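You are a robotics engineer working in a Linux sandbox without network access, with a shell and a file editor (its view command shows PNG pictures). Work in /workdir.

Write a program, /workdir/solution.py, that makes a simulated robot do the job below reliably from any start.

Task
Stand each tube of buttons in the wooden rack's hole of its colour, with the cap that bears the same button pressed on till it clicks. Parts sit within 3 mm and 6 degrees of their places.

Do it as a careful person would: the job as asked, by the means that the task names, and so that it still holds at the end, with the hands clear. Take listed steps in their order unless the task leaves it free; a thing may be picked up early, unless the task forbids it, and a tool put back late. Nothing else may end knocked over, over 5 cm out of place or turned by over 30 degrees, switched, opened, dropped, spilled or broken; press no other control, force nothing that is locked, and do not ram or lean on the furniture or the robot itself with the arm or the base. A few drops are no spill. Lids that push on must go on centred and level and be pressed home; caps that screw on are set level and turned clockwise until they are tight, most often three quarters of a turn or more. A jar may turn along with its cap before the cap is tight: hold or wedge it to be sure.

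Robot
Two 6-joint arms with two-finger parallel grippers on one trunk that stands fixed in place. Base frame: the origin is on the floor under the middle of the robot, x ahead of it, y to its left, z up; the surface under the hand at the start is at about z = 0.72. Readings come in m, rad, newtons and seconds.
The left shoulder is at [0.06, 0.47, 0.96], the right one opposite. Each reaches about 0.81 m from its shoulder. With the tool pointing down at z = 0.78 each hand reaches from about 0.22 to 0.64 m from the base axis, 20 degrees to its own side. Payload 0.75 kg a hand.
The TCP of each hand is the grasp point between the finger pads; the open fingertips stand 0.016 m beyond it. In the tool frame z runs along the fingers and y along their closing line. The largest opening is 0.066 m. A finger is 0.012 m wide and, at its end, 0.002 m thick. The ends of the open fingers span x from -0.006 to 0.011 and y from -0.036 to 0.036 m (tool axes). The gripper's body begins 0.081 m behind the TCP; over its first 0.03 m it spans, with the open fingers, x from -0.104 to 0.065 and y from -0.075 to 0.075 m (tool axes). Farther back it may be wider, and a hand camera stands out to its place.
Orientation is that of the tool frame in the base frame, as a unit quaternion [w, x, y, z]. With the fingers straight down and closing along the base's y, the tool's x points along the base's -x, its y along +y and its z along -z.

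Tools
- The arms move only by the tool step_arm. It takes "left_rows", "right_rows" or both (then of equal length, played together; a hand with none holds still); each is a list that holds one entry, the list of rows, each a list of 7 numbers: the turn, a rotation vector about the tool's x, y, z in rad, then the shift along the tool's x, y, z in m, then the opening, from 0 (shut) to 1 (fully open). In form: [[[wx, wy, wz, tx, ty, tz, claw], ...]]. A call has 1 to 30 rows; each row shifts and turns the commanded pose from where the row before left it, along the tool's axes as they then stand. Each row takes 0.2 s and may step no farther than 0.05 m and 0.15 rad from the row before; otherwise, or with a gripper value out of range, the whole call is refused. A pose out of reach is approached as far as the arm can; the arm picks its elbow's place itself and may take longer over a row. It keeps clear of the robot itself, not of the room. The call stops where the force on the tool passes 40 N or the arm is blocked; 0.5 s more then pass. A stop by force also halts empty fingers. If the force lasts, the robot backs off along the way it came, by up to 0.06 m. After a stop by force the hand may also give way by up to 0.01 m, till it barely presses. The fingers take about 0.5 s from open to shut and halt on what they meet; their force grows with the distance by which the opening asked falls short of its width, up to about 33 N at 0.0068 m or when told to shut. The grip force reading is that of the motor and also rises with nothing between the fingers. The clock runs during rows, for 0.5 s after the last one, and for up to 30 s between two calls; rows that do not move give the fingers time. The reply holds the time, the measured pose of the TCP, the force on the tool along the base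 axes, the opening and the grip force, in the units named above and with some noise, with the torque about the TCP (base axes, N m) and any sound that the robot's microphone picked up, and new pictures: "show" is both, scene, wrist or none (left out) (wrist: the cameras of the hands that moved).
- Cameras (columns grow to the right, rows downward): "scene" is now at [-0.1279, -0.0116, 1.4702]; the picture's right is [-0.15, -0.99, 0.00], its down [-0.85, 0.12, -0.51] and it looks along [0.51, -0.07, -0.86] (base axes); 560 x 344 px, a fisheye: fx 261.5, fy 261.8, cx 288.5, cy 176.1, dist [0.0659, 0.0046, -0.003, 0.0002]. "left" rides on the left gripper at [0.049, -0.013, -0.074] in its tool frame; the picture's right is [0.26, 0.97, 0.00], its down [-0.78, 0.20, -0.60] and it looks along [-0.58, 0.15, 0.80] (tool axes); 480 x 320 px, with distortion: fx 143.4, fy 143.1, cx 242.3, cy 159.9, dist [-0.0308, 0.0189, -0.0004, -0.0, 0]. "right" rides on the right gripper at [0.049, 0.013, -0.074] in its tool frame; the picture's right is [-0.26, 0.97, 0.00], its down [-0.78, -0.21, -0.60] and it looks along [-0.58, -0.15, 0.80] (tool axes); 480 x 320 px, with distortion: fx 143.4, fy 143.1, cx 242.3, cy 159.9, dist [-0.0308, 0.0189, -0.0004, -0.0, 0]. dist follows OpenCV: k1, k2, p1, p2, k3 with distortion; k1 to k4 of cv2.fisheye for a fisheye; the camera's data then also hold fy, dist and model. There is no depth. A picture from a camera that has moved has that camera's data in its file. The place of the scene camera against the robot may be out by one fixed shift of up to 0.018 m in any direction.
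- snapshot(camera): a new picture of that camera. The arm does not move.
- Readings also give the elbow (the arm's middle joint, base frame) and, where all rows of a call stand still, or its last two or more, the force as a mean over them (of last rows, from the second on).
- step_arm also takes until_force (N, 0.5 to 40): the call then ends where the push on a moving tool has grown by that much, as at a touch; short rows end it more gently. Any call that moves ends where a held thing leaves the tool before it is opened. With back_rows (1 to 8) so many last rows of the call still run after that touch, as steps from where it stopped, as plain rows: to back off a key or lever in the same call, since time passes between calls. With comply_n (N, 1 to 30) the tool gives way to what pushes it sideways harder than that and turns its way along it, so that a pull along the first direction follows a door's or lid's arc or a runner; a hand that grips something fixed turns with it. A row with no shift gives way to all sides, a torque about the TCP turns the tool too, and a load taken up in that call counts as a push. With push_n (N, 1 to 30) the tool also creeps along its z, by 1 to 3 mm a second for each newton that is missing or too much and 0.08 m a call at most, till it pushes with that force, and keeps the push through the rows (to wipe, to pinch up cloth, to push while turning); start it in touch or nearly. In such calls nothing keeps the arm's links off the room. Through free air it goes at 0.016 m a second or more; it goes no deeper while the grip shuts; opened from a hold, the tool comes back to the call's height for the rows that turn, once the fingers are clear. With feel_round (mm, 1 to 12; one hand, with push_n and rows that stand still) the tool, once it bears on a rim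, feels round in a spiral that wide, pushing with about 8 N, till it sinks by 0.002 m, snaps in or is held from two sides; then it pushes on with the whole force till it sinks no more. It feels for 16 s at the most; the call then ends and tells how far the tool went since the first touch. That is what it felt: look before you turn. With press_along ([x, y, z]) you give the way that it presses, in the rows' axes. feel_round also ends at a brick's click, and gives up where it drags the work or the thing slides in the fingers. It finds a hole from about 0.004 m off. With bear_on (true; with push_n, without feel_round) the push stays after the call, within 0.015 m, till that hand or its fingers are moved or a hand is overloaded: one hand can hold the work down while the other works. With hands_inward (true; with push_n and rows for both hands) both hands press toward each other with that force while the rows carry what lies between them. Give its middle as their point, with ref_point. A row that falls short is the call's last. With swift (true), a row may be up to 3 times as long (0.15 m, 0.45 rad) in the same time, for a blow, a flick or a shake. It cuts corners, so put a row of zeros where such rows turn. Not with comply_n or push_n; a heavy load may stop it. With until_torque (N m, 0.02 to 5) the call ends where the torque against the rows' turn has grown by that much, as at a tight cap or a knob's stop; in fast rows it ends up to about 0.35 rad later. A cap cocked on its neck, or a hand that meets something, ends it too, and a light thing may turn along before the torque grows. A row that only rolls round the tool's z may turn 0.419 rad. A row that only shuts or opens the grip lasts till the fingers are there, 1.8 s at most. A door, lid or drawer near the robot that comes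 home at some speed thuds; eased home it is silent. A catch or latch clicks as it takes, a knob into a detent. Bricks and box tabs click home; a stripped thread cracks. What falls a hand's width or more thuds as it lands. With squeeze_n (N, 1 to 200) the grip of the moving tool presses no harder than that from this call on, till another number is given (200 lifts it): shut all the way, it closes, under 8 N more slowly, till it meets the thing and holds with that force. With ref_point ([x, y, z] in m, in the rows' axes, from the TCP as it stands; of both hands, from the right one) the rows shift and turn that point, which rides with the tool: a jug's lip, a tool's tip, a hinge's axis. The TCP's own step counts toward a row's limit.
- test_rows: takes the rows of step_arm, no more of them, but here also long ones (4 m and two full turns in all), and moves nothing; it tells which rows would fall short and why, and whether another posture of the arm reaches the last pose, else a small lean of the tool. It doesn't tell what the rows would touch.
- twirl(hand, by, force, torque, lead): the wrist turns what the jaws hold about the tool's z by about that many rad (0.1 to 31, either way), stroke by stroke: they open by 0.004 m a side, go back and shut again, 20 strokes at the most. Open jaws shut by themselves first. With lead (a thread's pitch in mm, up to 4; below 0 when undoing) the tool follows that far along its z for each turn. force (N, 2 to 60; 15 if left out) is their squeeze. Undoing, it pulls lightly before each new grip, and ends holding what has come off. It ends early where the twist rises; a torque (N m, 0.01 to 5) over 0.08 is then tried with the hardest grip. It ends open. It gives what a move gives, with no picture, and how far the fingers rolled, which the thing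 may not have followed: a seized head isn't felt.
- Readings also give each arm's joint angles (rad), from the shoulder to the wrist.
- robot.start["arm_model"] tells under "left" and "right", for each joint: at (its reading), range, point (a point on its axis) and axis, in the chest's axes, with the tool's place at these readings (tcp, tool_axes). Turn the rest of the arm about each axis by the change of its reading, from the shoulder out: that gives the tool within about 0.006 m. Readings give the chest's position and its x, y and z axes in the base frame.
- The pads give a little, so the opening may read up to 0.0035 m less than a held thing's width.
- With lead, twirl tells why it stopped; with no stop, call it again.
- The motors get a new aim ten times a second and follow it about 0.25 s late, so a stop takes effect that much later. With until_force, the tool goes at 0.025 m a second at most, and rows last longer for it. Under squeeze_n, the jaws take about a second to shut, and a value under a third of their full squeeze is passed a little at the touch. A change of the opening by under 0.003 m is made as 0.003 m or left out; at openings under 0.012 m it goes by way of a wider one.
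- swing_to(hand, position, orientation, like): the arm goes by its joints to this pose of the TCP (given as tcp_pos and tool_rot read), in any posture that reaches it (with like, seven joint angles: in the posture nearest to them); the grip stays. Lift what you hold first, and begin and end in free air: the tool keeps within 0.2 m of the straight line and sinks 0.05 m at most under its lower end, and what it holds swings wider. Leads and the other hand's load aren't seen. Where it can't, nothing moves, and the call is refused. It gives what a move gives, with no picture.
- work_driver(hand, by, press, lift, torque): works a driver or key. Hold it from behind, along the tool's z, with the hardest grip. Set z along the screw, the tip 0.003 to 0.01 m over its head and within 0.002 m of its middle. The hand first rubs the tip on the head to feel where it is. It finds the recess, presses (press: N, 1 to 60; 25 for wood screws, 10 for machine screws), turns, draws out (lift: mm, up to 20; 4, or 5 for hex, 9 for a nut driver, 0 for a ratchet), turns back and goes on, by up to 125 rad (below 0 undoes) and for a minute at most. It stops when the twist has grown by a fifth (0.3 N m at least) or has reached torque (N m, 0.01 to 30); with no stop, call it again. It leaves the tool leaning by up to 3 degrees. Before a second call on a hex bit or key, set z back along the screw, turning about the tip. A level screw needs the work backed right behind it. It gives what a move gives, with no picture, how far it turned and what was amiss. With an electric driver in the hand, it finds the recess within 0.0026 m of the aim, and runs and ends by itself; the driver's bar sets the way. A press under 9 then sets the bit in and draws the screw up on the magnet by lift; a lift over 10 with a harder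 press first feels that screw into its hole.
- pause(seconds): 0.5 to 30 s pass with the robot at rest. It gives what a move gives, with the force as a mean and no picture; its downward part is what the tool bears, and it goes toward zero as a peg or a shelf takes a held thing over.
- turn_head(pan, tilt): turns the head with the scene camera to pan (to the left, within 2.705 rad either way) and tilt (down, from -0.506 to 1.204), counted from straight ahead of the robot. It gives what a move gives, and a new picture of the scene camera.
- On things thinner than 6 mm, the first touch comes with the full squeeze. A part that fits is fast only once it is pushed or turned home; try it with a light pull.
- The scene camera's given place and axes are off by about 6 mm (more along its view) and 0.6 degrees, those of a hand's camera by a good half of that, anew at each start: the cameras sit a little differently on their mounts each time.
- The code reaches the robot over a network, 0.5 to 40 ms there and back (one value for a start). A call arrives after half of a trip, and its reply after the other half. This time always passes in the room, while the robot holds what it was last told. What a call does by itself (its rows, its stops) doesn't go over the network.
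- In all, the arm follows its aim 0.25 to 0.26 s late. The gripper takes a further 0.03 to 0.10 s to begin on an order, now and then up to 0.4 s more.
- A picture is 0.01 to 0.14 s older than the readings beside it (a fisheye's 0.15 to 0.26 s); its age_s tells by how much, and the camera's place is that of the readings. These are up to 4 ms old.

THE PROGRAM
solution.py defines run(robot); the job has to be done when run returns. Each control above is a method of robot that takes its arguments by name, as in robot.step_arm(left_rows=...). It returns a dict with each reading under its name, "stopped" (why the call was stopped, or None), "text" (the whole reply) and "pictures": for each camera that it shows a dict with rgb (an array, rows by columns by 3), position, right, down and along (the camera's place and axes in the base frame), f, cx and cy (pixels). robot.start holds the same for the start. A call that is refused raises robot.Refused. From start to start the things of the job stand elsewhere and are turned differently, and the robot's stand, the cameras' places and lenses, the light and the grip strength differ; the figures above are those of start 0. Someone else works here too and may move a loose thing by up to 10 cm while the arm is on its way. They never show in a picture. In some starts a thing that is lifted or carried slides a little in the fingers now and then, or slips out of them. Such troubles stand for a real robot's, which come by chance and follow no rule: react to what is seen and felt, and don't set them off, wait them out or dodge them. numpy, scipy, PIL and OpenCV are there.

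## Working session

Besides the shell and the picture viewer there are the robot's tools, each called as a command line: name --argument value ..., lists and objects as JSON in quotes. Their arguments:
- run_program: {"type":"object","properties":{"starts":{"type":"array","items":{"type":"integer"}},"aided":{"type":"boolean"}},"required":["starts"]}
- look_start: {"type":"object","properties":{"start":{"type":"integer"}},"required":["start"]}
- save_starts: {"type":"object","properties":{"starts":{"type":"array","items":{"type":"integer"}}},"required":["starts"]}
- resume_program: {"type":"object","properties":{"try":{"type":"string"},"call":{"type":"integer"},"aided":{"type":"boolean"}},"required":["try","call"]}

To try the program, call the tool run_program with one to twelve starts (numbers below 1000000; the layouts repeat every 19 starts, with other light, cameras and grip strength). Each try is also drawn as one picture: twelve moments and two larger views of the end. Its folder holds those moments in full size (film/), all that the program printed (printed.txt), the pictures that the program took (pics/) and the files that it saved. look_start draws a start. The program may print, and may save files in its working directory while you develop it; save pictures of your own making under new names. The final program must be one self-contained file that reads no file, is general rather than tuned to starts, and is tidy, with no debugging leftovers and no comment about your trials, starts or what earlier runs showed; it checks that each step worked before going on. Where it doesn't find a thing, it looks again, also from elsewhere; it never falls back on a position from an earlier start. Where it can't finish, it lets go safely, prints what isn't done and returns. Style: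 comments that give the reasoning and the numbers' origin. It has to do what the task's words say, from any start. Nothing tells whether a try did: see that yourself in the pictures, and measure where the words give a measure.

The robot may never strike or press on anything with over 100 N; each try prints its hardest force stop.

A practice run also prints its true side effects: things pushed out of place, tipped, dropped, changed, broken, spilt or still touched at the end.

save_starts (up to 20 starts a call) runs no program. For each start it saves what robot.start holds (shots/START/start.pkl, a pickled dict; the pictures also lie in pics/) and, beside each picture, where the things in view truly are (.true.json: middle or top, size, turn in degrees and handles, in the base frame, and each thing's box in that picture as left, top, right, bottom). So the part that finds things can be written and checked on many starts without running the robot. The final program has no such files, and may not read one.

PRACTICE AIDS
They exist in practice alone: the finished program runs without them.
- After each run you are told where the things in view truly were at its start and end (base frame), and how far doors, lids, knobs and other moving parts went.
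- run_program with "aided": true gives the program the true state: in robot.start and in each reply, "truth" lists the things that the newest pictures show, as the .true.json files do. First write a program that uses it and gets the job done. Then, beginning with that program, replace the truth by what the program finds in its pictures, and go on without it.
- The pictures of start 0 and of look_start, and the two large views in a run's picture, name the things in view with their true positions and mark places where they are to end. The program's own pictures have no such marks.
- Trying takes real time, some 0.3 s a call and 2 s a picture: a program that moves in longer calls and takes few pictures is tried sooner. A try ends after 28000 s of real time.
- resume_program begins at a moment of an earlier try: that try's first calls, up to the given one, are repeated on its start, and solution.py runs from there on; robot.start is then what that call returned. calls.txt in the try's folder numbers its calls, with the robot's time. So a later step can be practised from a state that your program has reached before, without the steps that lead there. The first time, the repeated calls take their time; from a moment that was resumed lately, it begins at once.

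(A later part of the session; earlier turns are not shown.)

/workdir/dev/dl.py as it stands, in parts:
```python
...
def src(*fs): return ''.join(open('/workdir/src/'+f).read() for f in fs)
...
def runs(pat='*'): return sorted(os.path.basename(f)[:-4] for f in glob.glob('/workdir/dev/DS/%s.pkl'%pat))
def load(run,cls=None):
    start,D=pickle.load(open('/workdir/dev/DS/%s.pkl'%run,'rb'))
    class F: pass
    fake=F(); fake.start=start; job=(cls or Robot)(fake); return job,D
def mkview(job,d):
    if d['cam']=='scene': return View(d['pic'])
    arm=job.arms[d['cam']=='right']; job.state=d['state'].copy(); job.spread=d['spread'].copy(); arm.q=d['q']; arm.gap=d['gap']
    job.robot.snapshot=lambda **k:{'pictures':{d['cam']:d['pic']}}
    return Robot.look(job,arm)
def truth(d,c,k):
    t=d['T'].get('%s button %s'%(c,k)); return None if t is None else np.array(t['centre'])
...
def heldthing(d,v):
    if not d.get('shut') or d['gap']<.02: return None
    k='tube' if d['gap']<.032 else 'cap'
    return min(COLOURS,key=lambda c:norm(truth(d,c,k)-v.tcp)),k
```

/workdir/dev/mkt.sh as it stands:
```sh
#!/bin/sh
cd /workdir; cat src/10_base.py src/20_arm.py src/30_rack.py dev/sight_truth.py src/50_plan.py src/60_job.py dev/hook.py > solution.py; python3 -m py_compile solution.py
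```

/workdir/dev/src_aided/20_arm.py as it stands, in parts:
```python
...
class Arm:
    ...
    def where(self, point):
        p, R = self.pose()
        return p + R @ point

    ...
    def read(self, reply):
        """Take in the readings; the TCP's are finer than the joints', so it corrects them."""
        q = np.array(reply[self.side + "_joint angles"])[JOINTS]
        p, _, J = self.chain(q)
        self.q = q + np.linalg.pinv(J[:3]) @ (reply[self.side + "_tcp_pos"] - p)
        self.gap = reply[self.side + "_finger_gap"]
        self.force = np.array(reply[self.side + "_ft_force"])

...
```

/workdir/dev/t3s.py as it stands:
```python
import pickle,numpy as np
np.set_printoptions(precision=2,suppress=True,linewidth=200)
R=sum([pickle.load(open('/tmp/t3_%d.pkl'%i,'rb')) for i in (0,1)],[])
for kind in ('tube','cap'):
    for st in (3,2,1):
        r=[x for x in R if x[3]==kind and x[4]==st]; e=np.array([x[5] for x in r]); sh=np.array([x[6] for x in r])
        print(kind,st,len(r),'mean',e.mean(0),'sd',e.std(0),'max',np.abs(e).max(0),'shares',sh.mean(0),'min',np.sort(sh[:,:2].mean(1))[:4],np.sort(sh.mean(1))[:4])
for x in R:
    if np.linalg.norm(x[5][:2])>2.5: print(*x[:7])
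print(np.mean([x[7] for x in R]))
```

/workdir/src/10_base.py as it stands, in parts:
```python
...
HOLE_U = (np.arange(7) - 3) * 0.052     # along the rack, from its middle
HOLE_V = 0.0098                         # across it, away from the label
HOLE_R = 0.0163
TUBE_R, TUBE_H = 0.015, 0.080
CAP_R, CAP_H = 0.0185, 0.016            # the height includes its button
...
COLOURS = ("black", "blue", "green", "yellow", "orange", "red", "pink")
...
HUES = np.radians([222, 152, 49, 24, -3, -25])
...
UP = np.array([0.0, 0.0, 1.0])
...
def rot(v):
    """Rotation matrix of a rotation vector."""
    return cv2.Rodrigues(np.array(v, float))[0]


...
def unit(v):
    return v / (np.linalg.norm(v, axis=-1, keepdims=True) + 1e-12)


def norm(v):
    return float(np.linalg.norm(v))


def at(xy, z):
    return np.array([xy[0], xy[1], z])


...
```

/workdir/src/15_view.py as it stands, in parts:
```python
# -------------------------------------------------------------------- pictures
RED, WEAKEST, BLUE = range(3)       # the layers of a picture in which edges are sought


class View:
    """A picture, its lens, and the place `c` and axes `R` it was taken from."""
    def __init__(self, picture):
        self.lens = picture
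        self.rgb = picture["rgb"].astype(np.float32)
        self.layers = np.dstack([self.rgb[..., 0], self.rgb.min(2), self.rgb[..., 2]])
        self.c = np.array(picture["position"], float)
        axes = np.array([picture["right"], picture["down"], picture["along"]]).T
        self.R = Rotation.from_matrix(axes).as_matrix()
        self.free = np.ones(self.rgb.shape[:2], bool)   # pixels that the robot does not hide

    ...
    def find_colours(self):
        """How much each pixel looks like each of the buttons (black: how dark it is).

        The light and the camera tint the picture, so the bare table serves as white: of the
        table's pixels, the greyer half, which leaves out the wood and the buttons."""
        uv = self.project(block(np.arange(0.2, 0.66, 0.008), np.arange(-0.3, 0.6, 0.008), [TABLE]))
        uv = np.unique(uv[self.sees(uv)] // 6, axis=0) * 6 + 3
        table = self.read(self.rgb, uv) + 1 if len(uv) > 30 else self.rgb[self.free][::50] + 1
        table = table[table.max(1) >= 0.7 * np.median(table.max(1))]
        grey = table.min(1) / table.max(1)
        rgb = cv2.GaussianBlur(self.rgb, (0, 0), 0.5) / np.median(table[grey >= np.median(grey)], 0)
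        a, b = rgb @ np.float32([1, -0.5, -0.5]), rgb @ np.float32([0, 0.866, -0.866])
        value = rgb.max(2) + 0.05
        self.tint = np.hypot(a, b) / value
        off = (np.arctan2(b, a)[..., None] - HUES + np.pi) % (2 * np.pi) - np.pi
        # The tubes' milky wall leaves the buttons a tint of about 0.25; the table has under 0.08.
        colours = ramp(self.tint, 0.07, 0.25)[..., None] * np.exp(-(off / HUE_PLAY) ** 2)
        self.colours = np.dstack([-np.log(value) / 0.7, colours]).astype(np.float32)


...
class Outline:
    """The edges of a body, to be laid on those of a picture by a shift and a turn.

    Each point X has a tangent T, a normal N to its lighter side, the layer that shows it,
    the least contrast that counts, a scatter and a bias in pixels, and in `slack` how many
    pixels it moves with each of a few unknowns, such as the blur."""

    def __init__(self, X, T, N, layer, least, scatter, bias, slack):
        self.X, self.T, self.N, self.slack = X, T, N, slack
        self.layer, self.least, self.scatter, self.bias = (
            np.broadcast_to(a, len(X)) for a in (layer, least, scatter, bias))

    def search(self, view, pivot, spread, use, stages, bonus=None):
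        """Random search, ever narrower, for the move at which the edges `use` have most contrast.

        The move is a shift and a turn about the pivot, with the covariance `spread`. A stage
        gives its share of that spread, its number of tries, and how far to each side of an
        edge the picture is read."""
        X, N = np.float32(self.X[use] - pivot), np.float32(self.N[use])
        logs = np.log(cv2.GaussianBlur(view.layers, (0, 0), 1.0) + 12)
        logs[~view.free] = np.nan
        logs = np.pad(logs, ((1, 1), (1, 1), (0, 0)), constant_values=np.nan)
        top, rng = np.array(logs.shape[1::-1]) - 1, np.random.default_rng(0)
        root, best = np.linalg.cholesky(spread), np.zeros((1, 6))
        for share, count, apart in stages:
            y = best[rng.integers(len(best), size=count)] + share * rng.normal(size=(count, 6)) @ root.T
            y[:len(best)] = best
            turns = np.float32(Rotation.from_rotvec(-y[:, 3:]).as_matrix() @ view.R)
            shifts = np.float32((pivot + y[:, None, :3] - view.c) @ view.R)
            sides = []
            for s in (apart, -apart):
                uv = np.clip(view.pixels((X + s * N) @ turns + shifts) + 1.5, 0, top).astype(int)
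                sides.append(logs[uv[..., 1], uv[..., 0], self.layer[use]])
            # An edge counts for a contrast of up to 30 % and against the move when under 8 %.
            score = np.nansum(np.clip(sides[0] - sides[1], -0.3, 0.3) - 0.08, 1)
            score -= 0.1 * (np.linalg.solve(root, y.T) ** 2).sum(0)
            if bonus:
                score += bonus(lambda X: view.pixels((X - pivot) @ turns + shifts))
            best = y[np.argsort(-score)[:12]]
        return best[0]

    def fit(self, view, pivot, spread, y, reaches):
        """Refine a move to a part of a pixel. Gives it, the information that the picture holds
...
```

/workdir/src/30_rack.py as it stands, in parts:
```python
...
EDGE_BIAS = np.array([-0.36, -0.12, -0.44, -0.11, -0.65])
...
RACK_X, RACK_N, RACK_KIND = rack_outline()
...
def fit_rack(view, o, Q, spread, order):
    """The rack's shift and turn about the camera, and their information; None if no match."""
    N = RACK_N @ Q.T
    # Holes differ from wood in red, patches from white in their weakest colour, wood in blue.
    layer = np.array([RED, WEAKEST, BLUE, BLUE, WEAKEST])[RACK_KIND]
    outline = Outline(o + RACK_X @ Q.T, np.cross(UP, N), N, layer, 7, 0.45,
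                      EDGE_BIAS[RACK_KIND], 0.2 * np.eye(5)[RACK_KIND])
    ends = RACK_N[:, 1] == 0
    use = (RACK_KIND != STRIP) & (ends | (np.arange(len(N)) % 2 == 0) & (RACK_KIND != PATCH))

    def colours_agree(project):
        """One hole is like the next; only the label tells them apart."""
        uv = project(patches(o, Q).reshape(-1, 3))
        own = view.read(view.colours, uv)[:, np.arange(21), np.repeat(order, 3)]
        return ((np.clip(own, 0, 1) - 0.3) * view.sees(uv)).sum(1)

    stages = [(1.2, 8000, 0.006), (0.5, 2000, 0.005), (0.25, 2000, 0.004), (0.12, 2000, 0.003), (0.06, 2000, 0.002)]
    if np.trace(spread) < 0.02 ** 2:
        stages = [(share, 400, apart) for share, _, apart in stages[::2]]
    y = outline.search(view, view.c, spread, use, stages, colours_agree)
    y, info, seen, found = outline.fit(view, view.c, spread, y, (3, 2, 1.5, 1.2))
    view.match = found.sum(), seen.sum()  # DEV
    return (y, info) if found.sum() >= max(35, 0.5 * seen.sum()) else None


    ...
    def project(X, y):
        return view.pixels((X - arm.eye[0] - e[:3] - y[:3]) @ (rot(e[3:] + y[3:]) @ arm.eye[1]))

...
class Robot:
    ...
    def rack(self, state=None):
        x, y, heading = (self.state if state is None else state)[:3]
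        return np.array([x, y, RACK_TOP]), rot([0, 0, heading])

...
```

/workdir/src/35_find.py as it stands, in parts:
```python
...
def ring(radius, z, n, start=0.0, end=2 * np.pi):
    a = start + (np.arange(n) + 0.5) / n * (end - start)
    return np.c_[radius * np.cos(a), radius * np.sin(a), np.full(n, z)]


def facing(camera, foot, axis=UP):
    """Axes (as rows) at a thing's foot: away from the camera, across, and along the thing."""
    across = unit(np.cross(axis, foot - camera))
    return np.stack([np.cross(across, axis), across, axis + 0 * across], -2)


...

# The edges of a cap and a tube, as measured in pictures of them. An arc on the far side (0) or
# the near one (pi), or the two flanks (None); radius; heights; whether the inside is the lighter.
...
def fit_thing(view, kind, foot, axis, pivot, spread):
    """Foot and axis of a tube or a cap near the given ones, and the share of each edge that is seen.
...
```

```bash
cd /workdir && cat > dev/t4.py <<'E'
exec(open('dev/dl.py').read()); exec(src('35_find.py'))
rng=np.random.default_rng(0); R=[]
for run in runs()[int(sys.argv[1])::2]:
    job,D=load(run)
    for j,d in enumerate(D[:-3]):
        if d['cam']=='scene' or d['n']<8 or d['shut'] or not D[j+1].get('shut'): continue
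        h=heldthing(D[j+1],mkview(job,D[j+1]))
        if not h: continue
        v=mkview(job,d); c,kind=h; H=CAP_H if kind=='cap' else TUBE_H; t=truth(d,*h)-H/2*UP
        if abs(t[2]-.72)>.002: continue
        f0=at(t[:2]+rng.normal(size=2)*.001,.72)
        f,ax,sh=fit_thing(v,kind,f0,UP,f0,np.diag([.002,.002,.001,.003,.003,.003])**2)
        held=v.tool.T@(f-v.tcp)*[1,0,1]; axis=unit(v.tool.T@UP*[1,0,1]); k=j+1; hh=.065 if kind=='tube' else .008
        while k<len(D) and D[k].get('shut') and D[k]['gap']>.02:
            v=mkview(job,D[k]); out=[]
            for pert in (0,1):
                piv=held+hh*axis; M=rot([0,pert*rng.normal()*.07,0]); dl=pert*rng.normal(size=3)*[.002,0,.003]
                W=np.kron(np.eye(2),v.tool); S=W@np.diag([.002,.0006,.003,.012,.08,.012])**2@W.T
                f,ax,sh=fit_thing(v,kind,v.tcp+v.tool@(piv+dl-M@axis*hh),v.tool@M@axis,v.tcp+v.tool@(piv+dl),S)
                B=np.array([np.cross([0,1,0],axis),[0,1,0],axis]); e=B@(v.tool.T@(f-v.tcp)-held)*1e3; out.append(np.r_[e,np.degrees(B[0]@v.tool.T@ax)])
                if not pert: sh0=sh; et=facing(v.c,f)@(f+ax*H/2-truth(D[k],*h))*1e3; tl=np.degrees(np.arccos(ax[2]))
            R.append((run,D[k]['i'],c,kind,min(k-j,3),out[0],out[1],sh0,et,tl,D[k]['T']['%s button %s'%h]['tilt'])); k+=1
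pickle.dump(R,open('/tmp/t4_%s.pkl'%sys.argv[1],'wb'))
E
cat > dev/t4s.py <<'E'
import pickle,numpy as np
np.set_printoptions(precision=1,suppress=True,linewidth=200)
R=sum([pickle.load(open('/tmp/t4_%d.pkl'%i,'rb')) for i in (0,1)],[])
mad=lambda e:1.48*np.median(np.abs(e-np.median(e,0)),0)
for kind in ('tube','cap'):
    for st in (1,2,3):
        r=[x for x in R if x[3]==kind and x[4]==st]; e=np.array([x[5] for x in r]); p=np.array([x[6]-x[5] for x in r]); sh=np.array([x[7] for x in r]); et=np.array([x[8] for x in r])
        print(kind,st,len(r),'chg',np.median(e,0),mad(e),'pert',p.std(0),(np.abs(p[:,0])>2).sum(),'vs truth',np.median(et,0),et.std(0),'shares',sh.mean(0))
for x in R:
    if np.linalg.norm(x[5][[0,2]])>2.8 or np.linalg.norm(x[8])>3.2 or abs(x[9]-x[10])>5: print(*x[:6],x[7],x[8],'tilt %.0f/%d'%x[9:])
E
export OMP_NUM_THREADS=1 OPENBLAS_NUM_THREADS=1; python3 dev/t4.py 0 & python3 dev/t4.py 1; wait; python3 dev/t4s.py > /tmp/a; wc -l /tmp/a; head -50 /tmp/a
```

```text
70 /tmp/a
tube 1 89 chg [-0.  -0.   0.1  0.2] [0.4 0.4 0.7 0.6] pert [1.3 0.1 1.5 1.4] 6 vs truth [-0.1 -0.1  0. ] [1.3 0.5 1.4] shares [0.9 0.8 0.7 0.9 0.8 0.8]
tube 2 89 chg [ 0.2  0.1  0.  -0. ] [1.2 0.4 1.  0.8] pert [2.  0.3 1.4 2. ] 11 vs truth [-0.   0.  -0.1] [1.2 0.5 1.6] shares [0.9 0.8 0.9 0.9 0.4 0.6]
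tube 3 101 chg [-0.1  0.1  0.1  0.2] [0.8 0.4 1.  0.8] pert [5.1 0.4 1.4 3.6] 14 vs truth [ 0.1 -0.1  0.1] [2.7 0.7 1.3] shares [0.9 0.7 0.7 0.8 0.8 0.7]
cap 1 82 chg [ 0.3  0.2  0.1 -1.1] [0.8 0.2 0.4 1. ] pert [0.7 0.1 0.4 0.7] 2 vs truth [ 0.2 -0.1  0.2] [1.1 0.8 0.7] shares [0.9 0.7 0.6 0.6 0.2]
cap 2 82 chg [ 0.1  0.1  0.3 -0.3] [0.9 0.2 0.6 1.4] pert [1.3 0.2 0.9 1.4] 7 vs truth [-0.4 -0.2  0.2] [1.1 0.7 1. ] shares [0.9 0.8 0.3 0.5 0.1]
cap 3 84 chg [ 0.1  0.1  0.3 -0.6] [0.6 0.1 0.4 1.2] pert [0.4 0.1 0.4 0.8] 0 vs truth [-0.6 -0.1  0.3] [0.6 0.5 0.6] shares [0.9 0.8 0.2 0.7 0.2]
011_start0 59 black tube 3 [-9.   0.   0.8  6.6] [0.8 0.4 1.  0.6 0.1 0.2] [-5.   0.8  0.7] tilt 7/4
011_start0 72 black tube 3 [-8.7  0.2  0.8  6.7] [0.4 0.1 1.  0.6 0.1 0.2] [-5.3  1.6  0.6] tilt 7/6
011_start0 83 black tube 3 [-10.3   0.4   1.2   7.3] [0.4 0.2 1.  0.5 0.  0.2] [-6.8  1.5  0.6] tilt 8/7
011_start0 96 black tube 3 [-4.5  0.2 -2.   0.3] [0.4 0.7 0.9 0.4 0.1 0.4] [-6.4  1.1 -2.3] tilt 1/9
011_start0 108 black tube 3 [-9.6  0.1  1.1  6.5] [0.2 0.3 1.  0.3 0.  0.1] [-8.1  1.6 -0.5] tilt 7/10
011_start0 118 black tube 3 [-9.6  1.   1.6  5.8] [0.9 0.3 1.  0.5 0.1 0.2] [-7.5  2.5  0.7] tilt 6/10
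011_start0 127 black tube 3 [ 10.3  -0.3   0.9 -10.4] [1.  1.  0.9 0.9 1.  0.7] [ 0.1  0.3 -0.7] tilt 10/11
011_start0 137 black tube 3 [-4.2  0.7 -1.9 -0.8] [0.5 0.9 0.9 0.3 0.1 0.3] [-7.   2.  -2.3] tilt 1/11
011_start0 148 black tube 3 [-9.7  1.  -2.2  7.7] [0.5 0.2 1.  0.6 0.1 0.2] [-6.8  1.7 -3.5] tilt 8/13
011_start0 164 blue tube 2 [ 3.5  0.  -1.  -1. ] [1.  1.  1.  0.9 0.2 0. ] [ 2.2 -0.2 -0.1] tilt 1/0
011_start0 223 pink tube 3 [ 2.4 -0.4  0.1 -5.5] [1.  0.3 0.4 0.6 0.1 0.6] [-0.6 -0.5  1.1] tilt 6/0
011_start0 292 orange tube 1 [ 6.4  0.1  0.7 -8.4] [1.  0.1 0.4 0.8 0.  0.5] [ 0.6  0.3 -0.7] tilt 8/0
011_start0 317 red tube 1 [ 1.1 -0.4 -0.6 -5.3] [1.  0.4 0.9 0.6 0.7 0.2] [-2.8 -1.3 -0.2] tilt 5/0
012_start1 157 orange tube 1 [ 3.7 -0.5 -3.3 -0.1] [0.  0.  0.9 0.6 0.4 0.4] [ 4.6 -1.  -5. ] tilt 0/0
012_start1 159 orange tube 2 [ 3.6  0.1 -3.3 -2.7] [0.2 0.5 1.  0.9 0.1 0.3] [ 2.4 -0.5 -5. ] tilt 3/1
012_start1 162 orange tube 3 [ 4.8  0.2  1.2 -7.1] [0.8 0.2 0.5 0.6 0.3 0.6] [ 1.7 -0.4 -0.5] tilt 7/0
012_start1 301 pink cap 2 [-1.2  0.3  2.5  2.8] [0.7 0.7 0.  0.2 0.5] [-2.3 -0.3  2.3] tilt 3/1
012_start1 484 blue cap 3 [-1.   0.1 -6.4  1.2] [0.8 0.8 0.1 0.7 0.8] [-0.6 -0.3  0.7] tilt 2/2
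012_start17 129 red tube 2 [-2.2  0.7  7.2  0.6] [0.6 0.2 0.8 0.6 0.1 0.1] [-2.3  0.6  7.6] tilt 1/0
012_start17 244 orange tube 1 [-1.5 -0.   5.8 -1.6] [0.3 0.1 1.  0.6 1.  0.2] [-3.8 -0.2  4.5] tilt 2/1
012_start17 246 orange tube 2 [ 5.9  0.9 -3.  -4.2] [0.4 0.5 0.9 0.8 0.1 0.1] [ 2.4  0.  -4.7] tilt 4/0
012_start17 249 orange tube 3 [ 2.8  0.6 -0.1 -2.6] [0.4 0.1 0.6 0.9 0.6 0.8] [-0.3 -0.1 -1.1] tilt 3/1
012_start17 361 orange cap 1 [ 3.1 -0.5 -0.9 -1.8] [0.9 0.9 0.7 0.1 0. ] [ 2.8 -0.3 -0.8] tilt 2/0
012_start3 65 green tube 1 [-4.   0.2 -0.2  3.6] [0.6 0.3 1.  0.8 0.  0.4] [-2.3 -0.7  0.6] tilt 3/0
012_start3 243 blue tube 1 [ 6.  -0.3 -0.8 -5.5] [0.3 0.2 0.9 0.8 0.4 0.2] [ 1.5 -1.5 -4.1] tilt 6/0
012_start3 245 blue tube 2 [ 2.5 -0.1  1.5 -3.7] [0.3 0.1 0.9 0.9 0.1 0.6] [-0.6 -0.8 -1.9] tilt 3/0
012_start3 248 blue tube 3 [-20.1   0.    2.9  13.6] [0.1 1.  0.6 0.3 0.  0.3] [-10.7   1.4  -1.5] tilt 14/1
012_start3 289 yellow tube 1 [ 6.1  0.5 -3.1 -2.3] [0.4 0.3 0.7 0.5 0.6 0.1] [ 3.   1.4 -5.8] tilt 2/1
012_start3 294 yellow tube 3 [ 5.1  0.7 -0.7 -6.8] [0.2 0.2 0.6 0.9 0.6 0.6] [ 0.5  0.1 -3.3] tilt 7/1
012_start3 420 orange cap 1 [ 2.8 -0.6 -0.9 -3.3] [0.9 0.8 0.7 0.5 0. ] [ 2.4 -2.  -1.1] tilt 3/0
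012_start3 422 orange cap 2 [-2.2  0.7  1.7 -0.5] [0.7 1.  0.1 0.7 0. ] [-2.9 -2.   0.6] tilt 1/0
012_start3 561 green cap 1 [ 2.6 -0.3 -1.4 -1.7] [1.  0.8 0.9 0.4 0. ] [ 4.1 -2.2 -1.7] tilt 2/0
012_start5 47 black tube 3 [-9.1  0.8  1.6  6.1] [0.9 0.6 1.  0.5 0.  0.5] [-5.6  1.5  0.9] tilt 6/1
012_start5 254 orange tube 1 [ 3.4  0.5  2.  -6.1] [0.9 0.1 1.  0.8 0.6 0.2] [-3.4  0.1  0.1] tilt 6/1
012_start5 256 orange tube 2 [ 5.5  0.3  0.8 -4.9] [0.4 0.3 1.  0.9 0.3 0.1] [-0.3  0.8 -1.4] tilt 4/1
012_start5 259 orange tube 3 [ 3.1  0.5  1.9 -3.6] [0.6 0.  0.6 0.9 0.9 0.8] [-1.8 -0.6  0. ] tilt 3/1
012_start5 474 black cap 2 [-1.3  0.5  1.9  2.1] [1.  0.9 0.  0.  0.2] [-3.2 -0.1  1.2] tilt 2/0
011_start10 224 orange tube 2 [-1.  -0.  -9.5 -0.1] [1.  1.  0.9 0.8 0.6 0.6] [0.2 0.3 2.6] tilt 0/0
011_start10 227 orange tube 3 [-1.   0.  -8.9 -0.5] [1.  1.  0.4 1.  1.  0.9] [-0.4  0.7  2.8] tilt 0/0
011_start10 417 green cap 1 [ 4.7 -0.1 -1.8 -3.2] [0.9 0.8 0.9 0.4 0. ] [ 2.8 -0.2 -2. ] tilt 3/0
012_start11 73 yellow tube 3 [-8.3 -0.5  0.5  5.3] [1.  0.8 0.5 0.5 0.3 0.3] [-4.4  1.   0.8] tilt 5/0
012_start11 99 blue tube 3 [-9.9 -1.9  0.7  6.4] [1.  1.  1.  0.5 0.3 0.1] [-5.6  0.2  1.5] tilt 6/0
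012_start11 126 black tube 3 [-6.9 -1.9 -1.2  6.2] [1.  0.8 1.  0.7 0.4 0.3] [-3.6 -0.7 -2.1] tilt 6/0
012_start11 151 green tube 3 [-7.  -0.2 -0.6  6. ] [1.  0.7 0.6 0.6 0.1 0.4] [-2.9  0.5 -0.7] tilt 7/1
```

```bash
cd /workdir && python3 - <<'E'
s=open('src/15_view.py').read()
s=s.replace('''RED, WEAKEST, BLUE = range(3)       # the layers of a picture in which edges are sought


''','')
s=s.replace('''        self.layers = np.dstack([self.rgb[..., 0], self.rgb.min(2), self.rgb[..., 2]])
''','')
s=s.replace('''        self.tint = np.hypot(a, b) / value
        off = (np.arctan2(b, a)[..., None] - HUES''','''        self.tint, self.hue = np.hypot(a, b) / value, np.arctan2(b, a)
        off = (self.hue[..., None] - HUES''')
s=s.replace('''    Each point X has a tangent T, a normal N to its lighter side, the layer that shows it,
    the least contrast that counts, a scatter and a bias in pixels, and in `slack` how many
    pixels it moves with each of a few unknowns, such as the blur."""

    def __init__(self, X, T, N, layer, least, scatter, bias, slack):
        self.X, self.T, self.N, self.slack = X, T, N, slack
''','''    Each point X has a tangent T, a normal N to its lighter side, the one of the picture's
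    `layers` that shows it, the least contrast that counts, a scatter and a bias in pixels, and
    in `slack` how many pixels it moves with each of a few unknowns, such as the blur."""

    def __init__(self, layers, X, T, N, layer, least, scatter, bias, slack):
        self.layers, self.X, self.T, self.N, self.slack = np.float32(np.dstack(layers)), X, T, N, slack
''').replace('view.layers','self.layers')
open('src/15_view.py','w').write(s)
s=open('src/30_rack.py').read()
s=s.replace('''    layer = np.array([RED, WEAKEST, BLUE, BLUE, WEAKEST])[RACK_KIND]
    outline = Outline(o + RACK_X @ Q.T, np.cross(UP, N), N, layer, 7, 0.45,
                      EDGE_BIAS[RACK_KIND], 0.2 * np.eye(5)[RACK_KIND])''','''    layers, layer = (view.rgb[..., 0], view.rgb.min(2), view.rgb[..., 2]), np.array([0, 1, 2, 2, 1])
    outline = Outline(layers, o + RACK_X @ Q.T, np.cross(UP, N), N, layer[RACK_KIND], 7, 0.45,
                      EDGE_BIAS[RACK_KIND], 0.2 * np.eye(5)[RACK_KIND])''')
open('src/30_rack.py','w').write(s)
s=open('src/35_find.py').read()
s=s[:s.index('# The edges of a cap and a tube')]+'''# The edges of a cap and a tube, as measured in pictures of them: an arc on the far side (0) or
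# the near one (pi), or the two flanks (None); radius; heights; whether the inside is the lighter.
# A tube's clear wall shows, faintly, against its own shadow and anything dark.
EDGES = {
    "cap": [(0, 0.0120, [0.0155], False), (np.pi, 0.0116, [0.0139], False),      # the button
            (np.pi, 0.0182, [0.0130], True), (np.pi, 0.0182, [0.0], True), (None, 0.0183, [0.002, 0.012], True)],
    "tube": [(0, 0.0119, [0.0788], False), (np.pi, 0.0142, [0.0802], False),     # top button, rim
             (np.pi, 0.0121, [0.0032], False), (None, 0.0125, [0.008, 0.07], False),     # the stack
             (np.pi, 0.0147, [0.0], True), (None, 0.0150, [0.003, 0.05], True)]}         # the wall


def fit_thing(view, thing, foot, axis, pivot, spread):
    """Foot and axis of a tube or a cap near the given ones, and the share of each edge that is seen.

    `spread` is the covariance of its shift and its turn about the pivot."""
    A = facing(view.c, foot, axis)
    rows, off = [], abs((foot - view.c) @ A[0])
    for group, (side, radius, heights, lighter) in enumerate(EDGES[thing.kind]):
        flank = np.pi / 2 + np.arcsin(min(radius / off, 0.9))    # where the line of sight grazes it
        if side is None:
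            X = np.vstack([ring(radius, z, 2, -2 * flank, 2 * flank) for z in np.linspace(*heights, 8)])
        else:
            half = flank if side == 0 else np.pi - flank if lighter or thing.kind == "cap" else 0.9
            X = ring(radius, heights[0], 18 if side == 0 else 14, side - half, side + half)
        N = unit(X * [1, 1, 0])
        rows += [(*x, *(UP if side is None else np.cross(UP, n)), *n, lighter, group) for x, n in zip(X, N)]
    rows = np.array(rows)
    X, T, radial = foot + rows[:, :3] @ A, rows[:, 3:6] @ A, rows[:, 6:9] @ A
    lighter, group = rows[:, 9] > 0, rows[:, 10].astype(int)
    N = unit(np.cross(T, X - view.c))       # square to the line of sight, so that it holds edge-on too
    N *= np.sign((N * (radial + 0.3 * np.where(group == 0, 1, -1)[:, None] * axis)).sum(1))[:, None]
    slack, scatter = 0.3 * np.eye(6)[group], np.where(lighter, 0.6, 0.5)
    if thing.kind == "tube":        # each button lies off the middle by about a millimetre
        millimetre = np.linalg.norm(view.project(X + 0.001 * N) - view.project(X), axis=1)
        slack = np.c_[slack, *(N @ A[:2].T * (millimetre * (group == k))[:, None] for k in (0, 2))]
        scatter = np.where(group == 3, 1.1 * millimetre, scatter)
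    # The buttons are darker than white in their weakest colour; their own hue is taken as
    # darker still, so that they stand out against dark things as well.
    weakest, k = view.rgb.min(2), COLOURS.index(thing.colour)
    own = view.rgb.mean(2) if k == 0 else \\
        (weakest + 12) * np.exp(-1.5 * view.tint * np.maximum(np.cos(view.hue - HUES[k - 1]), 0) ** 4)
    outline = Outline((own, weakest, weakest), X, T, N * np.where(lighter, -1, 1)[:, None], lighter.astype(int),
                      np.where(lighter, 4, 7), scatter, 0, slack)
    y, step = np.zeros(6), 1.3 * norm(foot - view.c) / view.lens["f"]
    if np.trace(spread[:3, :3]) > 0.002 ** 2:
        y = outline.search(view, pivot, spread, group >= 0, [(1.3, 2500, 1.3 * step), (0.5, 600, step), (0.2, 400, 0.8 * step)])
    y, info, seen, found = outline.fit(view, pivot, spread, y, (2.0, 1.5, 1.2))
    view.outline, view.info = outline, info  # DEV
    shares = np.bincount(group, found) / np.maximum(np.bincount(group, seen), 0.5 * np.bincount(group))
    return pivot + y[:3] + rot(y[3:]) @ (foot - pivot), rot(y[3:]) @ axis, shares


def hide_holes(view, rack):
    """The holes' rims look like a tube's foot, so they are left out of a picture."""
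    mask = np.zeros(view.free.shape, np.uint8)
    for u in HOLE_U:
        uv = view.project(rack[0] + (ring(HOLE_R, 0, 32) + [u, HOLE_V, 0]) @ rack[1].T)
        if np.abs(uv).max() < 1000:
            cv2.polylines(mask, [np.int32(uv + 0.5)], True, 1, 3)
    view.free = view.free & (mask == 0)
'''
open('src/35_find.py','w').write(s)
s=open('dev/dl.py').read()
s+='''
from types import SimpleNamespace as NS
def TH(c,k): return NS(colour=c,kind=k)
'''
open('dev/dl.py','w').write(s)
s=open('dev/t3.py').read().replace('fit_thing(v,kind','fit_thing(v,TH(c,kind)'); open('dev/t3.py','w').write(s)
s=open('dev/t4.py').read().replace('fit_thing(v,kind','fit_thing(v,TH(c,kind)').replace("v=mkview(job,D[k]); out=[]","v=mkview(job,D[k]); hide_holes(v,job.rack()); out=[]; sup=[]")
s=s.replace("                if not pert:","""                S0=W@np.diag([.0008,.0005,.0008,.008,.012,.008])**2@W.T
                f2,ax2,sh2=fit_thing(v,TH(c,kind),v.tcp+v.tool@(piv+dl-M@axis*hh),v.tool@M@axis,v.tcp+v.tool@(piv+dl),S0)
                sup.append((sh.sum(),sh2.sum(),*(B@(v.tool.T@(f2-v.tcp)-held)*1e3)[[0,2]]))
                if not pert:""").replace("['tilt'])); k+=1","['tilt'],np.array(sup),round(np.arccos(-v.tool[2,2]),1))); k+=1")
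open('dev/t4.py','w').write(s)
s=open('dev/t4s.py').read().replace("'tilt %.0f/%d'%x[9:])","'tilt %.0f/%d'%x[9:11],x[11][0],x[12])").replace("print(*x[:6],x[7],x[8]","print(x[0][4:],*x[1:6],x[8]")
open('dev/t4s.py','w').write(s)
E
export OMP_NUM_THREADS=1 OPENBLAS_NUM_THREADS=1; (python3 dev/t3.py 0; python3 dev/t4.py 0) & python3 dev/t3.py 1;  python3 dev/t4.py 1; wait; python3 dev/t3s.py | head -6; python3 dev/t4s.py > /tmp/a; wc -l /tmp/a; head -45 /tmp/a
```

```text
tube 3 70 mean [-0.37 -0.24  0.15] sd [0.68 0.56 0.25] max [2.02 1.87 0.82] shares [0.9  0.77 0.68 0.93 0.72 0.89] min [0.58 0.63 0.63 0.65] [0.33 0.43 0.49 0.49]
tube 2 89 mean [-0.44 -0.2   0.17] sd [0.97 0.55 0.43] max [5.93 1.66 1.91] shares [0.88 0.78 0.75 0.92 0.86 0.9 ] min [0.16 0.39 0.61 0.62] [0.24 0.28 0.52 0.64]
tube 1 89 mean [-0.27 -0.13  0.18] sd [0.76 0.57 0.58] max [2.05 1.45 2.18] shares [0.87 0.72 0.76 0.83 0.84 0.81] min [0.14 0.29 0.36 0.36] [0.41 0.41 0.51 0.54]
cap 3 44 mean [ 0.03 -0.32  0.09] sd [0.74 0.75 0.3 ] max [1.72 2.06 0.88] shares [0.93 0.91 0.83 0.41 0.92] min [0.44 0.65 0.67 0.69] [0.38 0.66 0.67 0.7 ]
cap 2 82 mean [-0.2  -0.23  0.44] sd [0.83 0.74 0.44] max [2.11 2.18 1.67] shares [0.92 0.78 0.72 0.52 0.76] min [0.6  0.64 0.65 0.66] [0.51 0.52 0.53 0.53]
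cap 1 82 mean [-0.1  -0.22  0.22] sd [0.93 0.77 0.44] max [2.45 2.53 1.42] shares [0.89 0.75 0.54 0.5  0.54] min [0.42 0.42 0.45 0.52] [0.35 0.39 0.42 0.45]
68 /tmp/a
tube 1 89 chg [-0.1  0.   0.2  0.2] [0.4 0.4 0.7 0.5] pert [0.5 0.  0.5 1. ] 1 vs truth [-0.1 -0.1  0.2] [1.1 0.6 0.8] shares [0.9 0.8 0.8 0.9 0.9 0.8]
tube 2 89 chg [-0.1  0.  -0.   0.3] [1.2 0.4 1.  0.8] pert [0.9 0.1 1.  2.3] 4 vs truth [-0.   0.   0.1] [1.3 0.5 1.1] shares [0.9 0.8 0.9 0.9 0.3 0.5]
tube 3 101 chg [ 0.   0.  -0.   0.1] [0.8 0.3 0.7 0.8] pert [0.6 0.1 0.5 1.4] 2 vs truth [ 0.4 -0.1  0.1] [0.9 0.5 0.8] shares [0.9 0.8 0.8 0.8 1.  0.8]
cap 1 82 chg [ 0.5  0.2  0.1 -1.8] [0.8 0.2 0.5 1.2] pert [0.5 0.1 0.3 0.8] 1 vs truth [ 0.2 -0.1  0.4] [1.2 0.8 0.9] shares [0.9 0.7 0.6 0.6 0.2]
cap 2 82 chg [-0.2  0.2  0.6 -0.8] [1.3 0.2 0.9 1.9] pert [1.4 0.2 1.  3.1] 6 vs truth [-0.9 -0.1  0.7] [1.3 0.7 1.2] shares [0.9 0.8 0.3 0.5 0.1]
cap 3 84 chg [ 0.1  0.1  0.5 -1.6] [0.7 0.2 0.5 1. ] pert [0.5 0.1 0.4 2. ] 0 vs truth [-0.9 -0.   0.5] [0.9 0.5 0.7] shares [0.9 0.7 0.2 0.7 0.2]
start0 59 black tube 3 [ 4.6 -0.8 -0.4 -4.5] [ 0.6  0.  -0.4] tilt 4/4 [ 5.5  2.2 -0.5 -0.5] 0.4
start0 72 black tube 3 [ 6.3 -0.9  0.  -6.3] [ 0.4  0.8 -0.2] tilt 6/6 [ 5.4  1.8 -0.2 -0.4] 0.4
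start0 83 black tube 3 [ 6.8 -0.8  0.1 -6.7] [ 0.2  0.2 -0.5] tilt 6/7 [ 5.4  1.7 -0.1 -0.4] 0.4
start0 96 black tube 3 [ 8.9 -0.5  0.4 -8.7] [ 0.5 -0.2 -0.5] tilt 8/9 [ 5.5  2.1  0.2 -0.6] 0.4
start0 108 black tube 3 [ 10.3  -0.2   0.6 -10.1] [ 0.   0.3 -1.4] tilt 10/10 [ 5.4  1.4 -0.2 -0. ] 0.4
start0 118 black tube 3 [ 10.4  -0.1   0.5 -10.1] [ 1.1  0.6 -0.9] tilt 10/10 [ 5.4  1.8 -0.   0. ] 0.4
start0 127 black tube 3 [ 10.5  -0.4   0.7 -10.3] [ 0.3  0.2 -0.9] tilt 10/11 [5.5 1.5 0.  0.2] 0.4
start0 137 black tube 3 [ 11.   -0.2   0.5 -10.5] [ 1.1  0.4 -0.6] tilt 10/11 [ 5.7  1.6 -0.3 -0.1] 0.4
start0 148 black tube 3 [ 12.7  -0.4   1.4 -12.6] [ 1.2  0.2 -0.6] tilt 13/13 [ 5.3  1.4  0.3 -0. ] 0.4
start1 301 pink cap 2 [-1.3  0.5  3.   1.6] [-2.8 -0.2  3. ] tilt 2/1 [ 2.7  2.2 -0.   1.3] 0.1
start1 443 green cap 2 [-3.2  0.5  2.2  0.6] [-3.9 -0.1  1.8] tilt 1/0 [2.2 2.4 0.5 0.8] 0.6
start1 484 blue cap 3 [-0.7  0.2 -6.  -1.6] [-1.  -0.3  1.3] tilt 1/2 [ 3.1  0.8 -0.3 -0.3] 0.1
start1 546 black cap 2 [-2.1  0.3  2.   3.3] [-1.3 -0.5  2.6] tilt 4/1 [ 2.3  2.2  0.2 -0. ] 0.1
start1 549 black cap 3 [ 1.  -0.1  0.3 -9.4] [-1.2 -0.9 -0. ] tilt 9/1 [2.  2.2 0.3 0.1] 0.1
start17 244 orange tube 1 [-2.4  0.2  1.7  5.2] [ 1.3 -0.7  2.1] tilt 5/1 [ 4.   3.7 -0.  -0. ] 0.8
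start17 246 orange tube 2 [-3.6  0.1  1.2  5. ] [0.5 0.1 1.2] tilt 5/0 [ 2.6  2.8  0.2 -0.1] 0.8
start17 249 orange tube 3 [ 1.   0.5 -0.4 -5.9] [-3.1  0.4  0.3] tilt 6/1 [ 4.2  4.6 -0.2 -0.1] 0.8
start17 366 orange cap 3 [-3.3  0.5  1.7 -0.9] [-3.6  0.4  1.9] tilt 1/1 [ 2.   2.2 -0.5  0.4] 0.6
start17 600 blue cap 2 [-2.1  0.6  2.   1.5] [-2.9 -0.2  2. ] tilt 1/0 [ 2.   1.5 -0.3  0.2] 0.1
start3 40 black tube 1 [-0.3 -0.1  0.7  3.3] [ 4.  -1.5 -0.3] tilt 3/0 [4.4 4.3 0.3 0.8] 0.6
start3 147 pink tube 2 [-1.4  0.2  1.1  0.8] [-3.  -0.9  1.3] tilt 2/1 [ 4.8  4.6 -0.4  0.8] 0.3
start3 243 blue tube 1 [ 2.5 -0.3 -0.5 -6.4] [-2.9 -1.4  0.1] tilt 6/0 [3.7 3.5 0.4 0. ] 0.8
start3 245 blue tube 2 [-1.5 -0.5  2.5  1. ] [-1.5 -0.8  3.3] tilt 1/0 [ 3.3  4.1 -0.4 -0.1] 0.8
start3 362 red cap 2 [-2.6  0.5  1.4  1.5] [-0.  -2.5  1.5] tilt 2/0 [ 2.6  1.8 -0.7 -0.3] 0.2
start3 391 yellow cap 2 [-4.3  0.4  3.2  0.5] [-4.6 -1.6  1.7] tilt 1/0 [3.2 2.6 0.6 0.3] 0.5
start3 420 orange cap 1 [ 2.9 -0.6 -1.  -3.7] [ 2.2 -2.  -0.9] tilt 4/0 [ 2.8  2.5 -0.1  0.2] 0.5
start3 422 orange cap 2 [-1.8  0.7  0.6  0.7] [-2.5 -2.  -0.1] tilt 1/0 [ 2.2  2.1 -0.5  0.2] 0.5
start3 561 green cap 1 [ 1.9 -0.3 -1.  -1.9] [ 4.1 -2.2 -1.6] tilt 2/0 [ 3.1  2.9  0.2 -0.3] 0.6
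start5 73 yellow tube 2 [-3.6 -0.6  6.3  2.9] [-1.1  0.2  6. ] tilt 3/1 [ 3.1  3.4 -0.4  0.7] 0.6
start5 125 red tube 1 [-2.   0.   1.1  6.5] [1.2 1.  0.4] tilt 6/0 [1.8 3.  0.  0.5] 0.5
start5 127 red tube 2 [-1.8  0.3  0.9  6.6] [ 2.3  2.1 -0.6] tilt 7/1 [3.3 4.  0.3 0.4] 0.5
start5 254 orange tube 1 [-2.4  0.9  3.3  3.8] [0.8 0.6 1.5] tilt 4/1 [4.  3.  0.6 0.3] 0.8
start5 429 orange cap 2 [-0.2 -0.  -2.   5.1] [ 0.1  1.9 -2.9] tilt 5/1 [ 1.6  1.7 -0.2  0.2] 0.5
start5 474 black cap 2 [-1.4  0.5  2.   2.3] [-3.3 -0.1  1.4] tilt 2/0 [ 2.2  1.8 -0.1  0.4] 0.0
start10 224 orange tube 2 [-1.1  0.  -9.1 -0.2] [0.1 0.3 2.9] tilt 0/0 [ 5.   2.1 -0.7  0.1] 0.0
start10 227 orange tube 3 [-1.3  0.1 -8.9 -0.4] [-0.5  0.6  2.7] tilt 0/0 [ 5.5  2.8 -0.9 -0.4] 0.0
start10 296 yellow cap 2 [-0.   0.6  2.2 -4. ] [-1.1  0.8  3.7] tilt 4/0 [3.1 2.7 0.  0.6] 0.1
start10 334 black cap 3 [ 2.1  0.2  0.4 12.7] [3.4 0.7 0.4] tilt 13/1 [1.  2.2 0.1 0. ] 0.5
start10 417 green cap 1 [ 4.2 -0.  -1.4 -3.5] [ 2.5 -0.2 -1.7] tilt 3/0 [ 2.9  3.  -0.3  0.6] 0.5
```

```bash
cd /workdir && cat > dev/t5.py <<'E'
exec(open('dev/dl.py').read()); exec(src('35_find.py'))
# residuals per edge group (px, + = model lies on the lighter side) with the pose held at the truth
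acc={}
for run in runs():
    job,D=load(run)
    for j,d in enumerate(D[:-3]):
        if d['cam']=='scene' or d['n']<8 or not d['ok']: continue
        st=[k for k in (0,1,2) if D[j+k].get('shut')]
        if not st: continue
        v=mkview(job,d); h=heldthing(D[j+st[0]],mkview(job,D[j+st[0]]))
        if not h or d['T']['%s button %s'%h]['tilt']>1: continue
        c,kind=h; H=CAP_H if kind=='cap' else TUBE_H; t=truth(d,*h)-H/2*UP; hide_holes(v,job.rack())
        fit_thing(v,TH(*h),t,UP,t,np.eye(6)*1e-12); o=v.outline
        g=o.slack[:,:6].argmax(1); mm=np.linalg.norm(v.project(o.X+.001*o.N)-v.project(o.X),axis=1); r=(o.r-o.slack@o.y[6:])/mm
        A=facing(v.c,t); rad=unit((o.X-t)@A.T*[1,1,0]); out=np.sign(((o.N@A.T)*rad).sum(1))
        key='stand' if t[2]<.722 else 'lift' if norm((t-job.rack()[0])[:2]*[1,0])>.03 else 'hover'
        for k in set(g):
            for nm,sel in (('mid',np.abs(rad[:,1])<.6),('side',np.abs(rad[:,1])>.8)):
                x=(-r*out)[(g==k)&sel]; x=x[np.isfinite(x)]
                if len(x)>2: acc.setdefault((kind,k,nm),{}).setdefault(key,[]).append(np.median(x))
for k in sorted(acc): print(k,'  '.join('%s %d %.2f(%.2f)'%(n,len(x),np.median(x),np.std(x)) for n,x in sorted(acc[k].items())))
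E
python3 dev/t5.py
```

```text
('cap', np.int64(0), 'mid') hover 54 0.30(0.41)  lift 48 0.08(0.42)  stand 53 0.21(0.44)
('cap', np.int64(0), 'side') hover 53 0.04(0.31)  lift 46 -0.04(0.37)  stand 45 0.14(0.37)
('cap', np.int64(1), 'mid') hover 51 0.28(0.37)  lift 43 0.28(0.39)  stand 51 0.13(0.42)
('cap', np.int64(1), 'side') hover 27 0.45(0.36)  lift 25 0.52(0.28)  stand 28 0.60(0.37)
('cap', np.int64(2), 'mid') hover 8 0.11(0.32)  lift 10 0.06(0.38)  stand 44 0.18(0.43)
('cap', np.int64(2), 'side') stand 23 0.29(0.35)
('cap', np.int64(3), 'mid') hover 46 0.20(0.35)  lift 37 0.21(0.46)  stand 31 -0.15(0.34)
('cap', np.int64(3), 'side') hover 7 0.04(0.43)  lift 4 -0.29(0.20)  stand 15 0.02(0.37)
('cap', np.int64(4), 'side') hover 6 0.40(0.36)  lift 8 0.37(0.33)  stand 46 0.09(0.35)
('tube', np.int64(0), 'mid') hover 71 0.23(0.56)  lift 73 0.14(0.60)  stand 162 -0.18(0.68)
('tube', np.int64(0), 'side') hover 46 0.24(0.60)  lift 59 0.12(0.69)  stand 154 -0.08(0.55)
('tube', np.int64(1), 'mid') hover 58 -0.29(0.34)  lift 61 -0.12(0.35)  stand 154 -0.04(0.39)
('tube', np.int64(2), 'mid') hover 71 0.02(0.71)  lift 77 0.07(0.79)  stand 156 0.25(0.77)
('tube', np.int64(3), 'side') hover 71 0.18(0.30)  lift 77 0.08(0.27)  stand 167 0.16(0.29)
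('tube', np.int64(4), 'mid') hover 64 -0.07(0.41)  lift 32 -0.57(0.38)  stand 137 0.02(0.52)
('tube', np.int64(4), 'side') hover 7 0.10(0.21)  lift 28 0.12(0.37)  stand 119 0.32(0.29)
('tube', np.int64(5), 'side') hover 71 -0.08(0.28)  lift 69 0.02(0.46)  stand 160 0.05(0.37)
```

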